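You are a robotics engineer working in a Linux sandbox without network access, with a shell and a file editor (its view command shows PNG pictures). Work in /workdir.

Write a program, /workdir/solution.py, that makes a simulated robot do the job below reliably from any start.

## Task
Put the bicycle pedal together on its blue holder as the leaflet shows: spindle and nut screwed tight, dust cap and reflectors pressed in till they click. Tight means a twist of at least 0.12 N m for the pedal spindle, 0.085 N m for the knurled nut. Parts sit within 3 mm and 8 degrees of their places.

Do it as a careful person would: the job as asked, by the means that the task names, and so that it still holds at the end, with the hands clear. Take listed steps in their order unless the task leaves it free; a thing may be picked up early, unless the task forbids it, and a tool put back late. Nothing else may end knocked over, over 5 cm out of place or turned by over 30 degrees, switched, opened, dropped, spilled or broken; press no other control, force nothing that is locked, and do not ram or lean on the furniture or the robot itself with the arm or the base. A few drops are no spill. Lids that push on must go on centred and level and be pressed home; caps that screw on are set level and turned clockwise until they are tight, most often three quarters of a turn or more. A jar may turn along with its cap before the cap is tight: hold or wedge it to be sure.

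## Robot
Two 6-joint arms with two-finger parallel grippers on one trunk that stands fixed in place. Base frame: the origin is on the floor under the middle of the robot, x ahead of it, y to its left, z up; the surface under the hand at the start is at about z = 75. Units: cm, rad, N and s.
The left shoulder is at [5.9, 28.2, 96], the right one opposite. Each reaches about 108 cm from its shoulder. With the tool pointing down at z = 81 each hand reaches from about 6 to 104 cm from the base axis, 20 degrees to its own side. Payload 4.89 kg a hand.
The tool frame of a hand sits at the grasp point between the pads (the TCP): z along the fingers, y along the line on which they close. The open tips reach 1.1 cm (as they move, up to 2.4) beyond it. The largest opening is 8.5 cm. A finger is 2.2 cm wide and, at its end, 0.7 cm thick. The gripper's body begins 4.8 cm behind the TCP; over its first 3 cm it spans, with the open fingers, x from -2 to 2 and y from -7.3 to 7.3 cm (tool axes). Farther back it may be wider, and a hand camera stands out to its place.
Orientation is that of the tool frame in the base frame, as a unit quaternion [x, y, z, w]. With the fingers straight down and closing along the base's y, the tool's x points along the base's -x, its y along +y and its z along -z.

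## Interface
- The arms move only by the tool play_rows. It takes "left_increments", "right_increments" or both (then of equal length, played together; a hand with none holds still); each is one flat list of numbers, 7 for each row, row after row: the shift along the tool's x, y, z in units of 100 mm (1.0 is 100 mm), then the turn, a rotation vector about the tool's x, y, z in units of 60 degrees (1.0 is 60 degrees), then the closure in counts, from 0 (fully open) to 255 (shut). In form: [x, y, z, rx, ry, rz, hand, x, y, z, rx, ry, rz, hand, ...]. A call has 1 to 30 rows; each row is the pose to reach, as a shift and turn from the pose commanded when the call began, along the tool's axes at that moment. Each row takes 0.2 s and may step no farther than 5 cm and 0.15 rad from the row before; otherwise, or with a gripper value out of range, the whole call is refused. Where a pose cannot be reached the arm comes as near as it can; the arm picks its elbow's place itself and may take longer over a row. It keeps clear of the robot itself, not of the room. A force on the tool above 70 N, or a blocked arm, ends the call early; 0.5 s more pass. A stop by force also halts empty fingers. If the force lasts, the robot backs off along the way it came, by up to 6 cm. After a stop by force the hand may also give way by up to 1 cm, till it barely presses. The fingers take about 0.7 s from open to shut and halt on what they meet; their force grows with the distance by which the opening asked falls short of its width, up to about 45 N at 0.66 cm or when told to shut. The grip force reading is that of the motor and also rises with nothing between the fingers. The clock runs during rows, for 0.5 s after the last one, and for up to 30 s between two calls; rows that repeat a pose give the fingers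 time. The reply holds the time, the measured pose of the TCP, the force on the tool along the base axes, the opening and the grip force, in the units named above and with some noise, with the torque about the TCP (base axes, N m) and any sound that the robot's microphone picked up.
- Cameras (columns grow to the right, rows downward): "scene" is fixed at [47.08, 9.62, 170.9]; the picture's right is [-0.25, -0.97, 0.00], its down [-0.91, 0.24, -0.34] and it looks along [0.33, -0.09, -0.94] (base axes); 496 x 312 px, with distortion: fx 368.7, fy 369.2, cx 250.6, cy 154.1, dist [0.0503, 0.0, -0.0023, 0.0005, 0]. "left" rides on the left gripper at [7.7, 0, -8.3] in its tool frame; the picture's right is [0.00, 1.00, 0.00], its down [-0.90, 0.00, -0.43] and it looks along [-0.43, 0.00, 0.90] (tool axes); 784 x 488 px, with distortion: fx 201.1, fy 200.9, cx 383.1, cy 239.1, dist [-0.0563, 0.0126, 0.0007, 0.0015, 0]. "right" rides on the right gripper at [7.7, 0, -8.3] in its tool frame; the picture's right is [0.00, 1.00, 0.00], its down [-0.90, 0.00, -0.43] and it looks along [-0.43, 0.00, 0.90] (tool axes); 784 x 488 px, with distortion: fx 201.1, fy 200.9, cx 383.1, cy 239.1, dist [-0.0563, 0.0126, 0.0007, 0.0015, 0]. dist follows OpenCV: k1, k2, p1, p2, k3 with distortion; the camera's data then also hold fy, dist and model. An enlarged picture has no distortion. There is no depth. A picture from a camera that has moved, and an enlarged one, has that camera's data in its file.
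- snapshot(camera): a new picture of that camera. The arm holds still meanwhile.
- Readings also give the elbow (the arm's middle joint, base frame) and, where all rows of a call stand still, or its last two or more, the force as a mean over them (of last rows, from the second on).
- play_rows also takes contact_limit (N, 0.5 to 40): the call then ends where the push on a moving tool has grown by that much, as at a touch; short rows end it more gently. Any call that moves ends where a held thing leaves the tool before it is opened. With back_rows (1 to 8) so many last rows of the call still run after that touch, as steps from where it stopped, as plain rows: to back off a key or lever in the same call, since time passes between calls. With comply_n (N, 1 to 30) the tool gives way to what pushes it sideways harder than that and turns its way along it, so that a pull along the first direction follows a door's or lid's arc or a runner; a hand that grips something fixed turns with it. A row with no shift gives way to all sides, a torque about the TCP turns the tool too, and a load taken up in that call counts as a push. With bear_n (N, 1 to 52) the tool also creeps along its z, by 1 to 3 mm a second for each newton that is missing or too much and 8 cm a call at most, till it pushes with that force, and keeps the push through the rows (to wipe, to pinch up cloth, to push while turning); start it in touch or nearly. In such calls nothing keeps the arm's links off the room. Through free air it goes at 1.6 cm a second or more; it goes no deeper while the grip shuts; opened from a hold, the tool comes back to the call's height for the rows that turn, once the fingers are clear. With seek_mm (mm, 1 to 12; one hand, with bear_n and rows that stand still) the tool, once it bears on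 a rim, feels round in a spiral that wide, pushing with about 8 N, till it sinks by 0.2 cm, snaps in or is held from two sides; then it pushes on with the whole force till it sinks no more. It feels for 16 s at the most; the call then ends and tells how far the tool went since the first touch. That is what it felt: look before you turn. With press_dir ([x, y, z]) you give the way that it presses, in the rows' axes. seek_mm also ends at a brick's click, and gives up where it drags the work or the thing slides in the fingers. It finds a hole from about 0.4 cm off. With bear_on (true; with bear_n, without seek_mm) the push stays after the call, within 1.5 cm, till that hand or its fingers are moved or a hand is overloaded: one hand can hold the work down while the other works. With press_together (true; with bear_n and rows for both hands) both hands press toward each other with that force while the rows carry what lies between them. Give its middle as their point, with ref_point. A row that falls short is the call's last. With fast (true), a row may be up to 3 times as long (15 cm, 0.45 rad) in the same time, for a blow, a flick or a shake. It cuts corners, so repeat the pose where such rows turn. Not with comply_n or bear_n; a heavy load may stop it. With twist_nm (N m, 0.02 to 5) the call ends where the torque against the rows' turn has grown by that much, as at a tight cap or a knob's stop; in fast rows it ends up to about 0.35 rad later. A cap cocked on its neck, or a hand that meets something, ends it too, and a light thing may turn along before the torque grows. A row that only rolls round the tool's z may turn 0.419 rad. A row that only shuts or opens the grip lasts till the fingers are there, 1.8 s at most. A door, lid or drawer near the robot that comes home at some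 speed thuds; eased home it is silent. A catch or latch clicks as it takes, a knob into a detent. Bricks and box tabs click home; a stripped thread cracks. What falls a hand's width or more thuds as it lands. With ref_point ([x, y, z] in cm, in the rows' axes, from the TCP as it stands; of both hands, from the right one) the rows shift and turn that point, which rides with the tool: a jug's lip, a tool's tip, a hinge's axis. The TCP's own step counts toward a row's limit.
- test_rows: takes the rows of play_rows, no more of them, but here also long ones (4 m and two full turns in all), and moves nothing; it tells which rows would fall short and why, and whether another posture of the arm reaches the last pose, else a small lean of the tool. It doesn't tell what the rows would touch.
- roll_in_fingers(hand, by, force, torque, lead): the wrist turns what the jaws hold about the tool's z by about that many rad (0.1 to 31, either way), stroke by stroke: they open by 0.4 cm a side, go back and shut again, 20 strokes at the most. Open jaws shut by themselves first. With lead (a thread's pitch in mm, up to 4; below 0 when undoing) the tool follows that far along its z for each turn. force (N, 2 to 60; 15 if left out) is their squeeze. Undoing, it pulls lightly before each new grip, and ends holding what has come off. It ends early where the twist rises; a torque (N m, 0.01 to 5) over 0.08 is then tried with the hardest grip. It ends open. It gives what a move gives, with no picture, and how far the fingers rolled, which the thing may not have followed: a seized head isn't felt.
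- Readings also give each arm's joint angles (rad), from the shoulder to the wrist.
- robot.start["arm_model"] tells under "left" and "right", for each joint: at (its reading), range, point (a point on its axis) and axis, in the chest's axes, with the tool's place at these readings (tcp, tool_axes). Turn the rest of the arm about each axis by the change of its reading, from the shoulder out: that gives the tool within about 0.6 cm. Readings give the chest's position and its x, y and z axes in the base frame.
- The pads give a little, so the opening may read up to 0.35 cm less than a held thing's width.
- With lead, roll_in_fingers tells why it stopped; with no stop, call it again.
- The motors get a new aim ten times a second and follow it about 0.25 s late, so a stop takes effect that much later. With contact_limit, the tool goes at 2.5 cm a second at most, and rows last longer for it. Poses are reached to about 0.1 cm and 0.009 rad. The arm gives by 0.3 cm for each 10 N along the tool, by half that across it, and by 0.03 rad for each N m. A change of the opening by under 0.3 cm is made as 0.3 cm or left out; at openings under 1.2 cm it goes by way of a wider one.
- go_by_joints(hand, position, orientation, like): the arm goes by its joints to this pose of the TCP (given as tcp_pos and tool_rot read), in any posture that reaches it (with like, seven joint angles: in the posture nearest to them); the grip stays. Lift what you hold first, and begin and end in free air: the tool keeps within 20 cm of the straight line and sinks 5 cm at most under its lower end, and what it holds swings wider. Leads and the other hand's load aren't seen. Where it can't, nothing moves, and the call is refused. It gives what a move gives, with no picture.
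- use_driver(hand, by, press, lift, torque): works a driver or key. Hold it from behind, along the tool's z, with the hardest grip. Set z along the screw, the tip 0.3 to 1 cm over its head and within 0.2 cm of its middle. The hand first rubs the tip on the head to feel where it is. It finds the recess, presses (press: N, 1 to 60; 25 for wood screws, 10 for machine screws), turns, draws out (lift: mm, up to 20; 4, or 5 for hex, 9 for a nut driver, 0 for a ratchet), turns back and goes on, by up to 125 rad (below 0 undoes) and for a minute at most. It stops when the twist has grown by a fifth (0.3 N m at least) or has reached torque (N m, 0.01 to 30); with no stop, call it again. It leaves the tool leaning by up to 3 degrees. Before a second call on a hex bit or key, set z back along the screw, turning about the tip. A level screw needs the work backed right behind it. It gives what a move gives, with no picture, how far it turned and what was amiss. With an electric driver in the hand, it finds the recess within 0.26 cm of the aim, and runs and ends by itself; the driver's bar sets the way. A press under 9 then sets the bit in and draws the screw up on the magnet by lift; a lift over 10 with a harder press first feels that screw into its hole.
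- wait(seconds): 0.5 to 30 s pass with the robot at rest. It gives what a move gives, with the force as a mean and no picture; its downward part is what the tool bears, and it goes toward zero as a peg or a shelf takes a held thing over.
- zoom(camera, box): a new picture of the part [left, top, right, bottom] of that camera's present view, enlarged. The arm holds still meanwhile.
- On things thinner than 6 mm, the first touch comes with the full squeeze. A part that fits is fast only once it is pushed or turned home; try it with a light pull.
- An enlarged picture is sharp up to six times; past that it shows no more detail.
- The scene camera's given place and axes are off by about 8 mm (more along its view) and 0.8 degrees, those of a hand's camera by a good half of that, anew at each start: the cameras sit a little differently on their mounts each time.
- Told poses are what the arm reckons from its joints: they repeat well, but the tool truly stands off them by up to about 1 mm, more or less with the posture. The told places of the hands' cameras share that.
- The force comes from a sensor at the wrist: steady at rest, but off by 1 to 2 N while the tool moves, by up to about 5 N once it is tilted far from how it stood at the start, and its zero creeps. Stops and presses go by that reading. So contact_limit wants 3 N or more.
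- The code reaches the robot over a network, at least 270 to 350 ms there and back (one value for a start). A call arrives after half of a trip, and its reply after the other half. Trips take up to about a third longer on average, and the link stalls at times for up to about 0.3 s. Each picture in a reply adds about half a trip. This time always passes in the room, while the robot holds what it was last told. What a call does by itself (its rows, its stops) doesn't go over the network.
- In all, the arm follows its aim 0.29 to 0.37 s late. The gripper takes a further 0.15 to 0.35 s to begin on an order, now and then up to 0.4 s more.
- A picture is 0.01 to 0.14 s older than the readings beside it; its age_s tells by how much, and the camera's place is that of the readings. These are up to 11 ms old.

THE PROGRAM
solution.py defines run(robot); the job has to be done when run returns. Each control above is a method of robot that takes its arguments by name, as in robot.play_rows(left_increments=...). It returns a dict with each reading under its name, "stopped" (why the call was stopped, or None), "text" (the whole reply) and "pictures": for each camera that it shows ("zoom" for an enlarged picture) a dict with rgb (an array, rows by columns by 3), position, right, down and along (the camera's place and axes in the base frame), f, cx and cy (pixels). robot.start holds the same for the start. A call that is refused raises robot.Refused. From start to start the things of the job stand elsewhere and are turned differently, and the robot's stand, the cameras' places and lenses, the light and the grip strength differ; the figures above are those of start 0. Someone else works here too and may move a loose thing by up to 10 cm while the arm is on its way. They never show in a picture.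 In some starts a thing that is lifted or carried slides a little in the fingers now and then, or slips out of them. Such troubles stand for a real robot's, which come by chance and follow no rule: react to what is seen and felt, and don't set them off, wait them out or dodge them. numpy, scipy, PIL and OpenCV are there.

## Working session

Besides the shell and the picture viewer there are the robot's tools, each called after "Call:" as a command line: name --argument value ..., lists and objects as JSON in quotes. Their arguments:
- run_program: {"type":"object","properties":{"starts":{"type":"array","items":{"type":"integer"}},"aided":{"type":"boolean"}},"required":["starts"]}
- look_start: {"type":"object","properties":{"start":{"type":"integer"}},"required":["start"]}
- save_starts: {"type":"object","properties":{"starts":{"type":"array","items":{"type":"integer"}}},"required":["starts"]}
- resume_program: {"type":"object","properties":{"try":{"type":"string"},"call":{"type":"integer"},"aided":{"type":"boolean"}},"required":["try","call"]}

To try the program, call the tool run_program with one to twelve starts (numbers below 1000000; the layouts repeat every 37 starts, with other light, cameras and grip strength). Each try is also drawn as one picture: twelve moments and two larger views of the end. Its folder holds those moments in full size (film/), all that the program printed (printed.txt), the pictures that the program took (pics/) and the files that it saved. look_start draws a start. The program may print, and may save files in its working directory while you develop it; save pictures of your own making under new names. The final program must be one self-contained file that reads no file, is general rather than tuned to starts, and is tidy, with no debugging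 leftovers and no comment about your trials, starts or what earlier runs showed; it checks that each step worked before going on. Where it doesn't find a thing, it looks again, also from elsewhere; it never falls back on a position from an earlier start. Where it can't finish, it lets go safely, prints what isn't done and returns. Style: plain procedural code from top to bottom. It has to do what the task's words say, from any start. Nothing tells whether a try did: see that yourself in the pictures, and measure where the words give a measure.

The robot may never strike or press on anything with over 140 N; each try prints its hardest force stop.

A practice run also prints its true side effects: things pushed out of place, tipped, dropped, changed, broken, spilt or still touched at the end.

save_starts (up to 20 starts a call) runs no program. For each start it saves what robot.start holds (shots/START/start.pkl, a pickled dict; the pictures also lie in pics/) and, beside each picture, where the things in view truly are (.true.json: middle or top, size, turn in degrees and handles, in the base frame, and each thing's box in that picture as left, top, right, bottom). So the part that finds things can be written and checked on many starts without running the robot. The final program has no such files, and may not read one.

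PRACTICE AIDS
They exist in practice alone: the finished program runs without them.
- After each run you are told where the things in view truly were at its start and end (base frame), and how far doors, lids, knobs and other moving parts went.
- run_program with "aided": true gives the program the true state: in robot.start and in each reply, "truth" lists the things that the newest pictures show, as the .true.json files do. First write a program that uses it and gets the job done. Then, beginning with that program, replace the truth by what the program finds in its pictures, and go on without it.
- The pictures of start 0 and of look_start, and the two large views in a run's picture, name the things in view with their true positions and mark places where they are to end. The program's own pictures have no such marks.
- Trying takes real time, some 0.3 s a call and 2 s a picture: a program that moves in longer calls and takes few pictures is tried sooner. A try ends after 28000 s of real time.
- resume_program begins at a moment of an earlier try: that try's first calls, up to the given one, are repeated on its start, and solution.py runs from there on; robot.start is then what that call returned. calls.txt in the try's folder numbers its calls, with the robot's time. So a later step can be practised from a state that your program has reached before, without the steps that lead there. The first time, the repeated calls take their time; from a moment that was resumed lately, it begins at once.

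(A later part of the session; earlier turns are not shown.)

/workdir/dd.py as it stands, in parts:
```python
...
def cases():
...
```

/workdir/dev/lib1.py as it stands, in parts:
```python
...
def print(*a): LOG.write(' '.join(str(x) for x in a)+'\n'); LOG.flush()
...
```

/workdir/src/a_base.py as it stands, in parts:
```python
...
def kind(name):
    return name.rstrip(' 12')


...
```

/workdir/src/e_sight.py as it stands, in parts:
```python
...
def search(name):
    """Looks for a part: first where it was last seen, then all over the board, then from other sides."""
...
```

```bash
cd /workdir; cat src/x_truth.py src/z_drops.py build.sh resume.py off.py dd.py ex3.py ex4.py par.sh; ps aux | grep ex4; wc -l /tmp/o0.txt /tmp/o1.txt; cat /tmp/o0.txt /tmp/o1.txt
```

```text
# ---- dev shim
import pickle, traceback, inspect
np.set_printoptions(precision=2, suppress=True, linewidth=220)
NAMES={'seal ring':'seal','spacer sleeve':'sleeve','pedal body':'body','pedal spindle':'spindle','knurled nut':'nut','dust cap':'cap','pedal reflector':'reflector','pedal holder':'holder'}
D={'n':0,'T':{},'all':[]}
def begin_log():
    D['log']=open('log.txt','w'); D['calls']=open('moves.txt','w')
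    take_truth(S['robot'].start)
def note(*a):
    t=f"#{D['n']} t={S['reply'].get('time_s',0):.0f} "+' '.join(str(x) for x in a).replace('np.float64','').replace('array','').replace('\n','')
    D['log'].write(t+'\n'); D['log'].flush(); D['calls'].write(t+'\n')
def tname(t): return NAMES.get(t['name'],t['name'])
def take_truth(reply):
    D['truth']=reply.get('truth') or []
    for t in D['truth']:
        D['all']=[u for u in D['all'] if u['name']!=t['name'] or (tname(t)=='reflector' and np.linalg.norm(np.subtract(u['centre'],t['centre']))>1)]+[t]
def log_call(control,arguments,reply):
    D['n']+=1
    if reply.get('pictures'): take_truth(reply)
    if 'left_tcp_pos' in reply and control!='zoom':
        h=next((x for x in SIDE if x+'_increments' in arguments),S['busy'])
        notes=[l[:150] for l in reply['text'].split('\n') if not l.startswith(('left_','right_','chest','time_s','left joints','right joints','stops so far')) and l.strip()]
        opts={k:v for k,v in arguments.items() if k in('contact_limit','bear_n','twist_nm','seek_mm','comply_n')}
        az,tilt=angles(h)
        D['calls'].write(f"#{D['n']} t={reply['time_s']:.1f} {h[0]} n={len(arguments.get(h+'_increments',[]))//7} {opts or ''} p={pose(h)[0]} az={az:.1f} tilt={tilt:.1f} F={reply[h+'_force']} M={reply[h+'_moment']} w={opening(h)} g={reply[h+'_grasp_force']} {notes or ''}\n"); D['calls'].flush()
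        odd=[l for l in notes if not any(k in l for k in('torque grew','changed by as much'))]
        if odd: note('   text',odd)
def true_of(name,near=None,pool='truth'):
    c=[t for t in D[pool] if tname(t)==kind(name)]
    if near is not None: c.sort(key=lambda t:np.linalg.norm(np.array(t['centre'][:2])-near[:2]))
    return c[0] if c else None
def brief(t): return t and f"{tname(t)}:{t['centre']} z{t['foot_top_z'][0]} y{t['yaw']:.0f} t{t['tilt']}"
def true_brief(name): return brief(true_of(name))
def true_error(name,p,Q,pool='truth'):
    t=true_of(name,p,pool)
    if t is None: return None
    return p+Q[:,2]*height(name)/2-t['centre'], t['tilt'], wrap(heading(Q[:,0])-t['yaw'],SYMMETRY.get(kind(name),1e-3))
def note_hunt(name,found):
    sc,p,Q=max(found,key=lambda f:f[0])
    if p is None: return note('hunt',name,'nothing')
    w=max([f for f in found[1:] if np.linalg.norm(f[1][:2]-p[:2])>2.5],key=lambda f:f[0],default=(0,p))
    e=true_error(name,p,Q,'all')
    note('hunt',name,len(found),f'{sc:.2f}',p-S['holder'][0],f'up {Q[2,2]:.1f}','err',e and (e[0],e[1],round(e[2])),f'| other {w[0]:.2f}',w[1]-S['holder'][0],'WRONG' if e and np.linalg.norm(e[0])>1.2 else '')
def note_sight(hand,name,score,p,Q):
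    e=true_error(name,p,Q); L=tool_axes(angles(hand)[0],0)
    if e: D['sighterr']=e[0]@pose(hand)[1]
    note('sight',name,hand[0],f'{score:.2f}','err',e and (e[0]@L*[1,1,-1],e[1],round(e[2],1)),'OFF' if e and np.linalg.norm(e[0])>0.45 else '')
def note_held(s0,d0):
    hand,name,foot,axes=S['held']; tcp,R=pose(hand); e=true_error(name,tcp+R@foot,R@axes)
    d=e and -e[0]@R+D.get('sighterr',np.zeros(3))
    note('held',name,f'{s0:.2f}',d0,'true slide',e and (d,e[1],round(e[2],1)),'SLID' if e and (np.linalg.norm(d)>0.22 or 1.5<e[1]<178) else '')
def note_truth():
    if 'truth' not in S['robot'].start: return
    call('snapshot',camera=S['busy'])
    note('   truth',' | '.join(brief(t) for t in D['truth'] if tname(t) in [kind(n) for n in S['fitted']][-2:]+['holder']))
def keep(hand,pic):
    tag=next(f.function for f in inspect.stack()[2:] if f.function not in('look','close_look'))
    state={k:S.get(k) for k in S if k not in('robot','reply','hulls')}
    pic={k:v for k,v in pic.items() if k!='rgb'}
    name=next((f.frame.f_locals['name'] for f in inspect.stack()[2:5] if 'name' in f.frame.f_locals),'')
    pickle.dump(dict(n=D['n'],tag=tag,name=name,hand=hand,pic=pic,pose=pose(hand),width=opening(hand),truth=D['truth'],state=state),open(f"v{D['n']:04d}_{tag}.pkl",'wb'))
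def note_step(name):
    note('=====',name)
    pickle.dump({k:S.get(k) for k in S if k not in('robot','reply','hulls')},open(f"s{D['n']:04d}.pkl",'wb'))
def drop_data():
    rng=np.random.default_rng(int(abs(S['robot'].start['right_tcp_pos'][0]*1000+S['robot'].start['left_tcp_pos'][1]*77)))
    S['fixtures'].append(([block(-1,1,-1,1,0,BOARD[2]+12.9,'steel')],TABLE*UP,np.eye(3)))
    for name in ('sleeve','cap','reflector 1','small bearing','large bearing','nut','seal','reflector 2','spindle','body'):
        if kind(name)=='reflector':
            S['fitted']['body']=(UP*5.3,spin(90))
        try: hand=pick_up(name) or pick_up(name)
        except Trouble as e:
            note('skip',name,e); S['fitted'].clear(); continue
        goal=goal_of(name)[0]
        S['fitted'].clear()
        if hand is None: continue
        foot=S['held'][2]; p,R=pose(hand); az,tilt=angles(hand)
        rise(hand,travel_height(R,-(R@foot)[2]))
        p=pose(hand)[0]; way=(goal-p)*[1,1,0]; L=np.linalg.norm(way)
        a=rng.uniform(0,max(1,L-7))
        go(hand,p+way*a/L,az,tilt)
        S['gap'][hand]=WIDTH[kind(name)]+1.2
        go(hand,p+way*min(1,(a+9)/L),az,tilt,step=2.5)
        S['held']=None; S['last seen'][name]=pose(hand)[0]
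        note('DROP',name,p+way*a/L,'heard' in S['reply']['text'])
        call('wait',seconds=2)
        overlook(hand,np.r_[pose(hand)[0][:2],S['holder'][0][2]],0,13)
        def mine():
            c=[t for t in D['truth'] if tname(t)==kind(name) and not any(kind(n)==kind(name) and np.linalg.norm(w[0][:2]-t['centre'][:2])<1.5 for n,w in S['loose'].items()) and not any(np.linalg.norm(np.subtract(t['centre'],c))<0.5 for c in D.get('done',[]))]
            return c[0] if c else None
        t=mine()
        if t is None:
            park(hand); call('snapshot',camera='scene'); t=mine()
        note('LANDED',name,t)
        if t is None or t['centre'][2]<74: continue
        D.setdefault('done',[]).append(t['centre'])
        for az in (0,70,-70):
            overlook(hand,np.array(t['centre'])+rng.normal(0,0.5,3),az,6)
D['steps']=lambda steps:steps[:1]+[('drops',drop_data)]
#!/bin/bash
cd /workdir/src
F="a_base.py b_plan.py c_vision.py d_move.py e_sight.py f_steps.py"
case $1 in
 dev) cat $F x_truth.py $2 > ../solution.py;;
 final) cat $F | grep -v '#DEV$' > ../solution.py;;
esac
python3 -m py_compile ../solution.py && wc -l ../solution.py
# usage: resume.py RUN N [extra.py] [vN]  -> builds solution.py that continues from step-start state N of RUN
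import sys,pickle,base64,subprocess,glob,re
run,n=sys.argv[1],int(sys.argv[2])
if len(sys.argv)>4: st=pickle.load(open(glob.glob(f'/workdir/runs/{run}/v{int(sys.argv[4]):04d}_*.pkl')[0],'rb'))['state']
else: st=pickle.load(open(f'/workdir/runs/{run}/s{n:04d}.pkl','rb'))
name=[l for l in open(f'/workdir/runs/{run}/log.txt') if l.startswith(f'#{n} ') and '=====' in l][-1].split('===== ')[1].strip()
src=f'''
import base64
def resumed(steps):
    S.update(pickle.loads(base64.b64decode({base64.b64encode(pickle.dumps(st))!r})))
    D['n']={n}
    steps=steps[[s[0] for s in steps].index({name!r}):]
    return D.get('then',list)(steps)
'''
extra=open('/workdir/src/'+sys.argv[3]).read() if len(sys.argv)>3 and sys.argv[3]!='-' else ''
open('/workdir/src/z_tmp.py','w').write(src+extra+"\nD['steps']=resumed\n")
subprocess.run(['/workdir/build.sh','dev','z_tmp.py'])
print(name,list(st))
# offline harness
import sys,glob,time,pickle
sys.path.insert(0,'/workdir')
from vw import load
from mont import mont
exec(''.join(open('/workdir/src/'+f).read() for f in ('a_base.py','b_plan.py','c_vision.py','d_move.py','e_sight.py','f_steps.py')))
np.set_printoptions(precision=2, suppress=True, linewidth=220)
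NAMES={'seal ring':'seal','spacer sleeve':'sleeve','pedal body':'body','pedal spindle':'spindle','knurled nut':'nut','dust cap':'cap','pedal reflector':'reflector','pedal holder':'holder'}
D={}
def note(*a): print(*a)
def index(run): return [(int(f.split('/')[-1][1:5]),f.split('/')[-1][6:-4]) for f in sorted(glob.glob(f'/workdir/runs/{run}/v*.pkl'))]
def enter(run,n,mount=None):
    d=load(run,n); S.update(d['state']); S.update(hulls={},fixtures=S.get('fixtures') or [],mistakes=[]); S.setdefault('board',{'left':76.2,'right':76.2})
    h=d['hand']; S['reply']={h+'_tcp_pos':d['pose'][0],h+'_tool_rot':Rotation.from_matrix(d['pose'][1]).as_quat(),h+'_grip_width':d['width']}
    if mount is not None: S['mount']=mount
    elif not S['mount']: S['mount']={'left':np.zeros(6),'right':np.zeros(6)}
    if 'tint' not in d['state'] and D.get('tintrun')!=run:
        D['tintrun']=run; S['tint']={}; S['last seen']={}
        for m,t in index(run)[:16]:
            if t=='overlook':
                e=load(run,m); wood=np.median(e['pic']['rgb'].reshape(-1,3),axis=0)+1
                S['tint'].setdefault(e['hand'],np.clip([1.07,1,0.87]/(wood/wood[1]),0.88,1.12))
    d['view']=view_of(h,d['pic']); return d
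def truths(d,name): return [t for t in d['truth'] if NAMES.get(t['name'],t['name'])==kind(name)]
def overlay(view,things,others=(),sc=1,label='',sp=None):
    im=cv2.resize((255*(view['rgb'][...,::-1]/255.)**0.8).astype(np.uint8),None,fx=sc,fy=sc,interpolation=cv2.INTER_CUBIC)
    if things:
        e=outline(view,things,list(others),sp or 6*pixel_size(view,things[0][1]))
        for (u,v),s in zip(project(view,e['points']),e['sign']): cv2.circle(im,(int(round((u+.5)*sc-.5)),int(round((v+.5)*sc-.5))),1,(255,0,255) if s else (0,255,0),-1)
    im=im[::-1,::-1].copy(); cv2.putText(im,label,(5,22),0,0.7,(255,255,0),2); return im
def cal(run,tag='cal'):
    out={}; M={'left':np.zeros(6),'right':np.zeros(6)}
    for h in SIDE:
        ds=[d for d in (enter(run,n,M) for n,t in index(run) if t in tag.split(',')) if d['hand']==h]
        S['holder']=ds[0]['state']['holder']; t0=time.time()
        ok=calibrate(h,[d['view'] for d in ds]); out[h]=(S['holder'],ds)
    return M,out
def note_hunt(name,found):
    for sc,p,Q in sorted(found[1:],key=lambda f:-f[0])[:2]: print('  hunt',name,round(sc,2),p-S['holder'][0],Q[2,2].round(1),round(heading(Q[:,0])))
def note_sight(*a): pass
def note_held(*a): print('held',a[:4])
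def true_brief(*a): return ''
def brief(*a): return ''
def true_of(*a): return None
# drop data access
from off import *
import ast,re
def cases():
    out=[]
    for r in sorted(glob.glob('/workdir/runs/02[56]_*')):
        run=r.split('/')[-1]; idx=index(run)
        for l in open(r+'/log.txt'):
            m=re.match(r'#(\d+) t=\d+ LANDED (.*?) (\{.*)',l)
            if m:
                n=int(m[1]); far=max(k for k,t in idx if k<=n); near=[k for k,t in idx if k>n][:3]
                out.append(dict(run=run,name=m[2],t=ast.literal_eval(m[3]),far=far,near=near))
    return out
def crop(c,k,r,size=300):
    d=enter(c['run'],k); v=d['view']; ctr=np.array(c['t']['centre']); u=project(v,ctr); h=r/pixel_size(v,ctr)
    M=np.array([[1,0,-(u[0]-h)],[0,1,-(u[1]-h)]])*size/(2*h)
    im=cv2.warpAffine((255*(d['pic']['rgb'][...,::-1]/255.)**0.8).astype(np.uint8),M,(size,size),flags=cv2.INTER_CUBIC)[::-1,::-1].copy()
    cv2.putText(im,f"{c['run'][9:]} {c['name'][:7]} t{c['t']['tilt']}",(3,16),0,0.55,(255,0,255),2); return im
if __name__=='__main__':
    C=cases(); ims=[]
    for a in sys.argv[1:]:
        s,nm=a.split(':'); c=next(c for c in C if c['run'].endswith('start'+s) and c['name'].startswith(nm.replace('_',' ')))
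        ims+=[crop(c,k,max(1.8,0.7*height(c['name'])),230) for k in c['near']]
    mont(ims,'/workdir/pics/m.png',6,1)
from ex2 import *
def one(c):
    name=c['name']; t=c['t']; ctr=np.array(t['centre']); D['notes']=[]
    views=[prep(c,k) for k in c['near']]
    L=leads(views[0],name,(np.r_[ctr[:2],76.2],S['holder'][1]),(5,5))
    if not L: return print(c['run'][9:],name,'no lead',flush=True)
    t0=time.time(); score,p,Q=make_out(views,name,L[0][1])
    e=p+Q[:,2]*height(name)/2-ctr; tilt=np.degrees(np.arccos(Q[2,2]))
    dt=min(abs(tilt-t['tilt']),abs(180-tilt-t['tilt']) if kind(name) not in ONE_WAY_UP else 999)
    st=settled(views[0]['hand'],name,p,Q)
    print(c['run'][9:],f"{name:14s} {score:.2f}",e,f"tilt {tilt:.0f}/{t['tilt']} {time.time()-t0:.0f}s",'leans' if st is None else f"dz {(st[0]+st[1][:,2]*height(name)/2-ctr)[2]:.2f}",D['notes'] if name in ONE_WAY_UP else '',round(heading(Q[:,2])) if name=='body' else '','BAD' if np.linalg.norm(e)>0.35 or dt>6 else '',flush=True)
    return c,score,p,Q
if __name__=='__main__':
    cv2.setNumThreads(1)
    k=int(sys.argv[1]); C=sorted(cases(),key=lambda c:c['name'])
    if len(sys.argv)>2: C=[c for c in C if any(a in c['run'][9:]+':'+c['name'] for a in sys.argv[2:])]
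    pickle.dump([one(c) for c in C[k::2]],open(f'ex3_{k}.pkl','wb'))
from ex2 import *
cv2.setNumThreads(1)
k=int(sys.argv[1]); C=cases(); n=0
for c in C[k::2]:
    views=[prep(c,j) for j in c['near']]; ctr=np.array(c['t']['centre'])
    me=next(o for o in OLD if o[0]['run']==c['run'] and o[0]['far']==c['far'])
    S['loose'][c['name']]=me[2:]
    for name in ('nut','cap','spindle','large bearing','small bearing'):
        S['last seen'][name]=ctr
        for s,pt in leads(views[0],name,(np.r_[ctr[:2],76.2],S['holder'][1]),(6,6))[:1]:
            score,p,Q=make_out(views,name,pt)
            near=min(enter(c['run'],c['near'][0])['truth'],key=lambda t:np.linalg.norm(t['centre']-p-Q[:,2]*height(name)/2))
            prep(c,c['near'][0]); S['loose'][c['name']]=me[2:]
            print(c['run'][9:],name.replace(' ','_'),f'{score:.2f} lead {s:.2f}',c['name'],p-S['holder'][0],f'{Q[2,2]:.1f}',near['name'],round(np.linalg.norm(near['centre']-p-Q[:,2]*height(name)/2),1),flush=True)
#!/bin/bash
export OMP_NUM_THREADS=1 OPENBLAS_NUM_THREADS=1
f=$1; shift
python3 $f 0 "$@" > /tmp/o0.txt 2>&1 & python3 $f 1 "$@" > /tmp/o1.txt 2>&1; wait
cat /tmp/o0.txt /tmp/o1.txt | sort -s -k2,3 | sort -s -k2,2
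agent     9473  0.0  0.1   5260  4228 ?        S    18:41   0:00 /bin/bash ./par.sh ex4.py
agent     9677  0.0  0.0   4320  2648 ?        S    18:54   0:00 grep ex4
  41 /tmp/o0.txt
  42 /tmp/o1.txt
  83 total
37 cap 0.12 lead 0.09 sleeve [5.63 2.54 2.72] -0.3 pedal holder 5.5
37 spindle 0.08 lead 0.09 sleeve [ 0.96  2.56 10.87] -0.9 pedal holder 5.9
37 cap 0.29 lead 0.36 reflector 1 [  6.99 -16.56   3.02] 0.2 pedal body 2.6
37 spindle 0.19 lead 0.33 reflector 1 [  6.44 -16.56   0.99] 0.4 pedal body 3.9
37 cap 0.21 lead 0.18 large bearing [ 1.93 17.81  3.  ] -0.5 large bearing 3.1
37 spindle 0.19 lead 0.18 large bearing [ 1.58 15.78  0.48] 0.5 pedal spindle 4.1
37 spindle 0.12 lead 0.07 seal [5.4  1.69 1.33] -0.1 seal ring 4.6
37 spindle 0.36 lead 0.06 spindle [-0.38  7.31  0.81] -0.0 pedal spindle 0.1
38 cap 0.58 lead 0.07 nut [-7.78 -8.86  1.3 ] -0.0 dust cap 0.1
38 nut 0.29 lead 0.73 spindle [ 1.81  5.52 -0.13] 0.8 pedal project board 5.5
38 cap 0.19 lead 0.74 spindle [0.42 4.6  2.91] 0.9 pedal spindle 3.3
38 spindle 0.51 lead 0.75 spindle [1.04 4.14 2.05] 1.0 pedal spindle 0.2
38 large_bearing 0.12 lead 0.73 spindle [1.04 4.58 4.3 ] -0.0 pedal spindle 2.9
40 cap 0.35 lead 0.11 sleeve [16.4  -3.68  0.29] 0.5 spacer sleeve 6.7
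40 spindle 0.11 lead 0.24 sleeve [16.18 -1.84  2.57] -0.3 pedal body 2.8
40 cap 0.65 lead 0.10 reflector 1 [ -4.54 -14.31  -0.02] 1.0 dust cap 0.1
40 spindle 0.15 lead 0.08 reflector 1 [ -4.56 -15.39   0.38] 0.8 small bearing 3.7
40 cap 0.77 lead 0.15 nut [ -4.6  -14.59  -0.02] 1.0 dust cap 0.1
40 spindle 0.15 lead 0.09 nut [ -4.8  -16.27   0.14] 0.6 small bearing 2.9
40 small_bearing 0.14 lead 0.69 nut [ -0.71 -13.84   0.62] -1.0 pedal reflector 1.6
40 nut 0.07 lead 0.26 reflector 2 [  5.71 -16.92   1.75] -0.7 pedal reflector 4.6
40 cap 0.17 lead 0.25 reflector 2 [  6.27 -17.02   0.62] 0.8 pedal reflector 4.9
40 spindle 0.12 lead 0.24 reflector 2 [  7.54 -17.43   1.37] -0.1 pedal reflector 2.0
40 small_bearing 0.14 lead 0.82 reflector 2 [ -0.8  -13.88  -0.15] 1.0 pedal reflector 1.6
40 cap 0.29 lead 0.28 body [17.51 -1.88  1.72] -0.5 spacer sleeve 6.4
40 spindle 0.14 lead 0.46 body [16.23 -1.89  0.75] 0.5 pedal body 6.2
41 nut 0.13 lead 0.17 reflector 1 [  5.85 -16.79   1.57] -0.6 pedal reflector 3.4
41 cap 0.13 lead 0.19 reflector 1 [  5.64 -17.11   3.18] -0.9 pedal reflector 4.2
41 spindle 0.07 lead 0.19 reflector 1 [  4.38 -17.61   1.08] 0.1 pedal reflector 3.8
41 spindle 0.08 lead 0.14 large bearing [ 0.96 15.67  1.03] 0.0 spacer sleeve 5.6
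41 large_bearing 0.23 lead 0.28 spindle [5.15 3.95 1.38] -0.4 pedal holder 6.4
43 cap 0.25 lead 0.11 sleeve [ 1.34 -5.61  2.78] -0.0 spacer sleeve 4.8
43 spindle 0.21 lead 0.10 sleeve [ 4.25 -7.64  3.82] -0.4 spacer sleeve 4.8
43 nut 0.14 lead 0.15 reflector 1 [  5.7  -17.37   2.27] -0.4 pedal reflector 6.8
43 cap 0.15 lead 0.20 reflector 1 [  5.82 -16.82   2.07] -0.9 pedal reflector 7.3
43 spindle 0.12 lead 0.20 reflector 1 [  4.75 -18.08   0.92] -0.0 pedal reflector 8.9
43 cap 0.11 lead 0.12 large bearing [-0.83  4.92 -1.14] 0.9 pedal project board 5.6
43 spindle 0.21 lead 0.15 large bearing [11.73 12.86  0.68] -0.0 pedal body 4.6
43 cap 0.25 lead 0.08 seal [ 2.14 12.87  1.82] -0.5 large bearing 1.2
43 spindle 0.19 lead 0.07 seal [ 2.28 15.31  0.65] 0.9 pedal spindle 1.6
43 cap 0.32 lead 0.08 spindle [ 8.46 12.45  0.95] 0.0 pedal body 3.6
37 cap 0.78 lead 0.10 small bearing [ -1.2  -11.05   1.29] 0.0 dust cap 0.1
37 spindle 0.15 lead 0.12 small bearing [ -2.46 -10.29  -0.05] 0.8 dust cap 3.5
37 cap 0.13 lead 0.17 reflector 2 [  5.32 -28.53   3.93] -0.5 pedal reflector 7.4
37 spindle 0.06 lead 0.37 reflector 2 [  3.36 -15.61   9.17] -0.9 pedal body 4.6
37 nut 0.53 lead 0.27 body [  2.61 -16.76   2.24] 0.0 pedal reflector 4.3
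37 cap 0.37 lead 0.78 body [ -2.39 -10.96   1.41] -0.1 dust cap 0.3
37 spindle 0.24 lead 0.78 body [ -2.73 -11.33   0.9 ] 0.3 pedal body 2.8
37 small_bearing 0.36 lead 0.08 body [  3.6  -14.15   1.24] -0.0 pedal reflector 1.8
38 cap 0.21 lead 0.24 large bearing [ 2.   15.59  1.37] -0.0 large bearing 2.9
38 spindle 0.36 lead 0.30 large bearing [ 3.01 15.    0.67] 1.0 pedal spindle 0.2
38 cap 0.20 lead 0.15 seal [ 3.58 15.39  3.38] -0.9 pedal spindle 3.2
38 cap 0.32 lead 0.85 body [ -0.72 -19.02   2.08] -0.3 pedal body 3.3
38 spindle 0.16 lead 0.83 body [ -0.19 -20.59   1.92] -0.2 pedal body 1.2
38 small_bearing 0.17 lead 0.14 body [ -0.93 -18.8    2.39] -0.1 pedal body 4.0
40 cap 0.17 lead 0.08 large bearing [ 1.79 15.49  1.15] -0.0 pedal spindle 4.9
40 spindle 0.11 lead 0.20 large bearing [ 2.22 18.37  2.42] 0.9 pedal spindle 5.4
40 cap 0.14 lead 0.10 seal [ 3.6  15.08  3.41] -0.6 pedal spindle 2.9
40 spindle 0.27 lead 0.09 seal [ 2.82 15.07  0.68] 1.0 pedal spindle 0.2
40 nut 0.28 lead 0.39 spindle [-3.   16.57  0.16] 0.3 seal ring 0.5
40 cap 0.11 lead 0.08 spindle [ 0.4  15.1   2.44] -0.5 pedal spindle 3.2
40 spindle 0.16 lead 0.07 spindle [ 4.44 15.79  0.88] 0.1 pedal spindle 3.5
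41 cap 0.14 lead 0.09 cap [-16.27  -0.19   1.8 ] 0.5 dust cap 6.9
41 spindle 0.12 lead 0.13 cap [-15.    -1.88   0.43] 0.1 dust cap 3.8
41 large_bearing 0.28 lead 0.11 cap [-16.6    6.12   1.22] -0.1 dust cap 3.7
41 nut 0.14 lead 0.07 small bearing [-17.36  -5.13  -0.13] -0.1 small bearing 7.2
41 cap 0.11 lead 0.17 small bearing [-13.89  -1.07   1.02] 0.6 small bearing 7.8
41 spindle 0.08 lead 0.19 small bearing [-15.42  -0.29   1.51] 0.4 small bearing 7.2
41 spindle 0.10 lead 0.18 reflector 2 [  7.6  -16.33   1.32] -0.1 pedal reflector 4.1
41 nut 0.18 lead 0.16 body [9.99 2.39 1.12] -0.6 pedal body 5.0
41 cap 0.48 lead 0.72 body [17.64 -2.14  1.98] -0.6 pedal body 3.4
41 spindle 0.18 lead 0.70 body [16.33 -5.21  0.92] -0.0 pedal body 2.8
41 large_bearing 0.27 lead 0.08 body [17.58 -4.13  2.47] -0.5 pedal body 5.1
43 cap 0.19 lead 0.73 cap [-16.52 -21.83   0.57] -0.1 dust cap 5.1
43 spindle 0.08 lead 0.70 cap [-20.63 -12.91   5.93] -0.5 dust cap 4.3
43 large_bearing 0.01 lead 0.06 cap [-18.75 -12.27   2.  ] -0.5 dust cap 6.8
43 cap 0.22 lead 0.12 small bearing [ 0.9  -5.46  2.96] 0.0 small bearing 3.6
43 spindle 0.17 lead 0.10 small bearing [ 3.4  -6.78  4.96] -0.4 pedal holder 4.6
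43 cap 0.10 lead 0.16 nut [ 0.28 -5.39  4.58] -0.5 small bearing 3.4
43 spindle 0.06 lead 0.09 nut [ 2.19 -5.45 -0.72] 0.8 small bearing 4.2
43 nut 0.14 lead 0.11 reflector 2 [  6.   -17.3    1.57] -0.5 pedal reflector 3.1
43 spindle 0.12 lead 0.08 reflector 2 [  4.41 -17.23   1.63] -0.1 pedal reflector 3.0
43 nut 0.30 lead 0.40 body [ 5.23 10.28  1.75] 0.0 pedal spindle 3.7
```

```bash
kill -- -$(cat /tmp/bash_jobs.1000/1beda0bcf3aa/pid); cd /workdir; ls runs | tr '\n' ' '; echo; grep -h ' sight ' runs/02[3456]_*/log.txt | python3 -c "
import sys,re,collections,numpy as np
d=collections.defaultdict(list)
for l in sys.stdin:
    m=re.search(r'sight (.*?) [lr] (\d\.\d+|-\d\.\d+)',l)
    if m: d[m[1].rstrip(' 12')].append(float(m[2]))
for k,v in d.items(): print(k,len(v),np.round(sorted(v)[:10],2),np.median(v))
"; grep -h 'LOST' runs/02[0-8]*/log.txt | head; cat ex2.py; python3 - <<'E'
import sys; sys.path.insert(0,'/workdir')
from dd import *
C=cases()
import collections
d=collections.defaultdict(list)
for c in C: d[kind(c['name'])].append((round(c['t']['tilt']),round(c['t']['centre'][0]),round(c['t']['centre'][1])))
for k,v in d.items(): print(k,v)
E
```

```text
002_start0 003_start19 004_start0 005_start0 006_start0 007_start0 007_start16 007_start18 007_start6 008_start0 009_start0 010_start0 011_start0 012_start0 013_start0 014_start0 015_start0 016_start0 017_start0 018_start0 019_start0 020_start0 020_start19 020_start6 021_start0 021_start1 021_start19 021_start6 022_start10 022_start11 022_start12 022_start13 022_start14 022_start15 022_start2 022_start3 022_start4 022_start5 022_start8 022_start9 023_start0 023_start11 023_start13 023_start14 023_start2 023_start4 023_start5 023_start9 024_start1 024_start10 024_start12 024_start15 024_start16 024_start17 024_start18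 024_start2 024_start3 024_start6 024_start7 024_start8 025_start37 025_start38 025_start40 025_start41 025_start43 025_start45 025_start48 025_start50 026_start7 027_start7 028_start39 028_start44 028_start52 028_start53 
spindle 56 [0.45 0.46 0.46 0.47 0.51 0.52 0.52 0.52 0.53 0.54] 0.57
seal 58 [0.8  0.83 0.83 0.84 0.84 0.84 0.85 0.85 0.85 0.85] 0.86
large bearing 52 [0.88 0.88 0.88 0.88 0.89 0.9  0.9  0.9  0.9  0.9 ] 0.91
sleeve 58 [0.   0.   0.51 0.56 0.58 0.62 0.62 0.62 0.63 0.64] 0.735
body 52 [0.33 0.34 0.35 0.39 0.4  0.4  0.4  0.4  0.41 0.42] 0.49
small bearing 54 [0.89 0.9  0.91 0.91 0.92 0.92 0.92 0.92 0.92 0.92] 0.93
nut 52 [0.47 0.49 0.49 0.51 0.53 0.53 0.58 0.59 0.59 0.6 ] 0.675
cap 48 [0.65 0.68 0.72 0.72 0.73 0.74 0.75 0.75 0.76 0.76] 0.79
reflector 93 [0.51 0.52 0.52 0.52 0.53 0.54 0.55 0.55 0.55 0.56] 0.68
#187 t=378 LOST sleeve
#381 t=760 LOST reflector 1
#429 t=834 LOST reflector 2
from dd import *
import off
off.note=lambda *a:D.setdefault('notes',[]).append(' '.join(str(x).replace('np.float64','') for x in a))
import ex1
OLD=pickle.load(open('ex1_0.pkl','rb'))+pickle.load(open('ex1_1.pkl','rb'))
def prep(c,k):
    d=enter(c['run'],k); S['fixtures']=[f for f in S['fixtures'] if max(pc['z'][1] for pc in f[0])<13]
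    for o,score,p,Q in OLD:
        if o['run']==c['run'] and o['far']<c['far']:
            if np.linalg.norm(p+Q[:,2]*height(o['name'])/2-o['t']['centre'])>1: p,Q=np.array(o['t']['centre'])-UP*height(o['name'])/2,np.eye(3)
            S['loose'][o['name']]=p,Q
    return d['view']
def lead_rank(c):
    v=prep(c,c['far']); name=c['name']; ctr=np.array(c['t']['centre'])
    last=np.r_[S['last seen'][name][:2],76.2]
    L=leads(v,name,(last,S['holder'][1]),(16,16))
    eye=camera_of(v)[0]
    def dist(s): 
        q=eye+(s-eye)*(ctr[2]-eye[2])/(s[2]-eye[2]); return np.linalg.norm(q-ctr)
    r=[(round(float(s),2),round(float(dist(p)),1)) for s,p in L]
    ok=[i for i,(s,d) in enumerate(r) if d<(5 if c['name']=='spindle' else 1.2 if height(c['name'])<3 else 3)]
    return r,ok,L,v
if __name__=='__main__':
    for c in sorted(cases(),key=lambda c:c['name']):
        r,ok,L,v=lead_rank(c)
        if ok[:1]!=[0]: print(c['run'][9:],c['name'],r,ok,np.array(c['t']['centre'])-S['last seen'][c['name']])
sleeve [(90, 93, 3), (0, 86, 21), (90, 95, 0), (90, 90, -13), (90, 87, 12), (0, 95, -8), (0, 89, 4), (0, 90, 12)]
cap [(90, 83, -6), (90, 82, -1), (0, 80, -10), (90, 71, 11), (180, 70, -24), (0, 73, -16), (180, 77, -32), (0, 76, -9), (180, 74, -14)]
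reflector [(90, 88, -9), (90, 84, -19), (90, 82, -7), (90, 86, -14), (90, 90, -9), (90, 83, -15), (0, 85, -18), (90, 92, -26), (90, 88, -11), (90, 82, -10), (90, 93, -27), (90, 99, -27), (90, 86, -19), (90, 85, -18), (90, 90, -15), (0, 88, -8)]
small bearing [(0, 80, -5), (0, 87, 4), (180, 74, -3), (0, 82, -10), (0, 80, -5), (0, 80, -10), (0, 80, -10), (0, 80, 1)]
large bearing [(0, 86, 25), (0, 91, 28), (0, 86, 27), (0, 87, 28), (0, 86, 6), (180, 84, 13), (27, 86, 7), (0, 85, 20)]
nut [(0, 79, -12), (0, 85, -7), (180, 82, -6), (0, 82, -5), (0, 81, -15), (180, 79, -13), (90, 82, -10), (35, 82, -9), (0, 82, 0)]
seal [(24, 82, 12), (0, 85, 24), (180, 82, 21), (180, 82, 14), (0, 82, 3), (180, 83, 7), (0, 81, 9), (0, 80, 14), (0, 82, 16)]
spindle [(94, 84, 17), (0, 90, 13), (92, 81, 18), (0, 86, 10), (31, 90, 6), (95, 83, 17), (0, 86, 9), (94, 80, 8)]
body [(99, 87, -7), (82, 88, -6), (0, 95, 8), (90, 98, 4), (90, 91, -2), (90, 95, 2), (90, 84, -13), (0, 91, -9), (0, 94, -7)]
```

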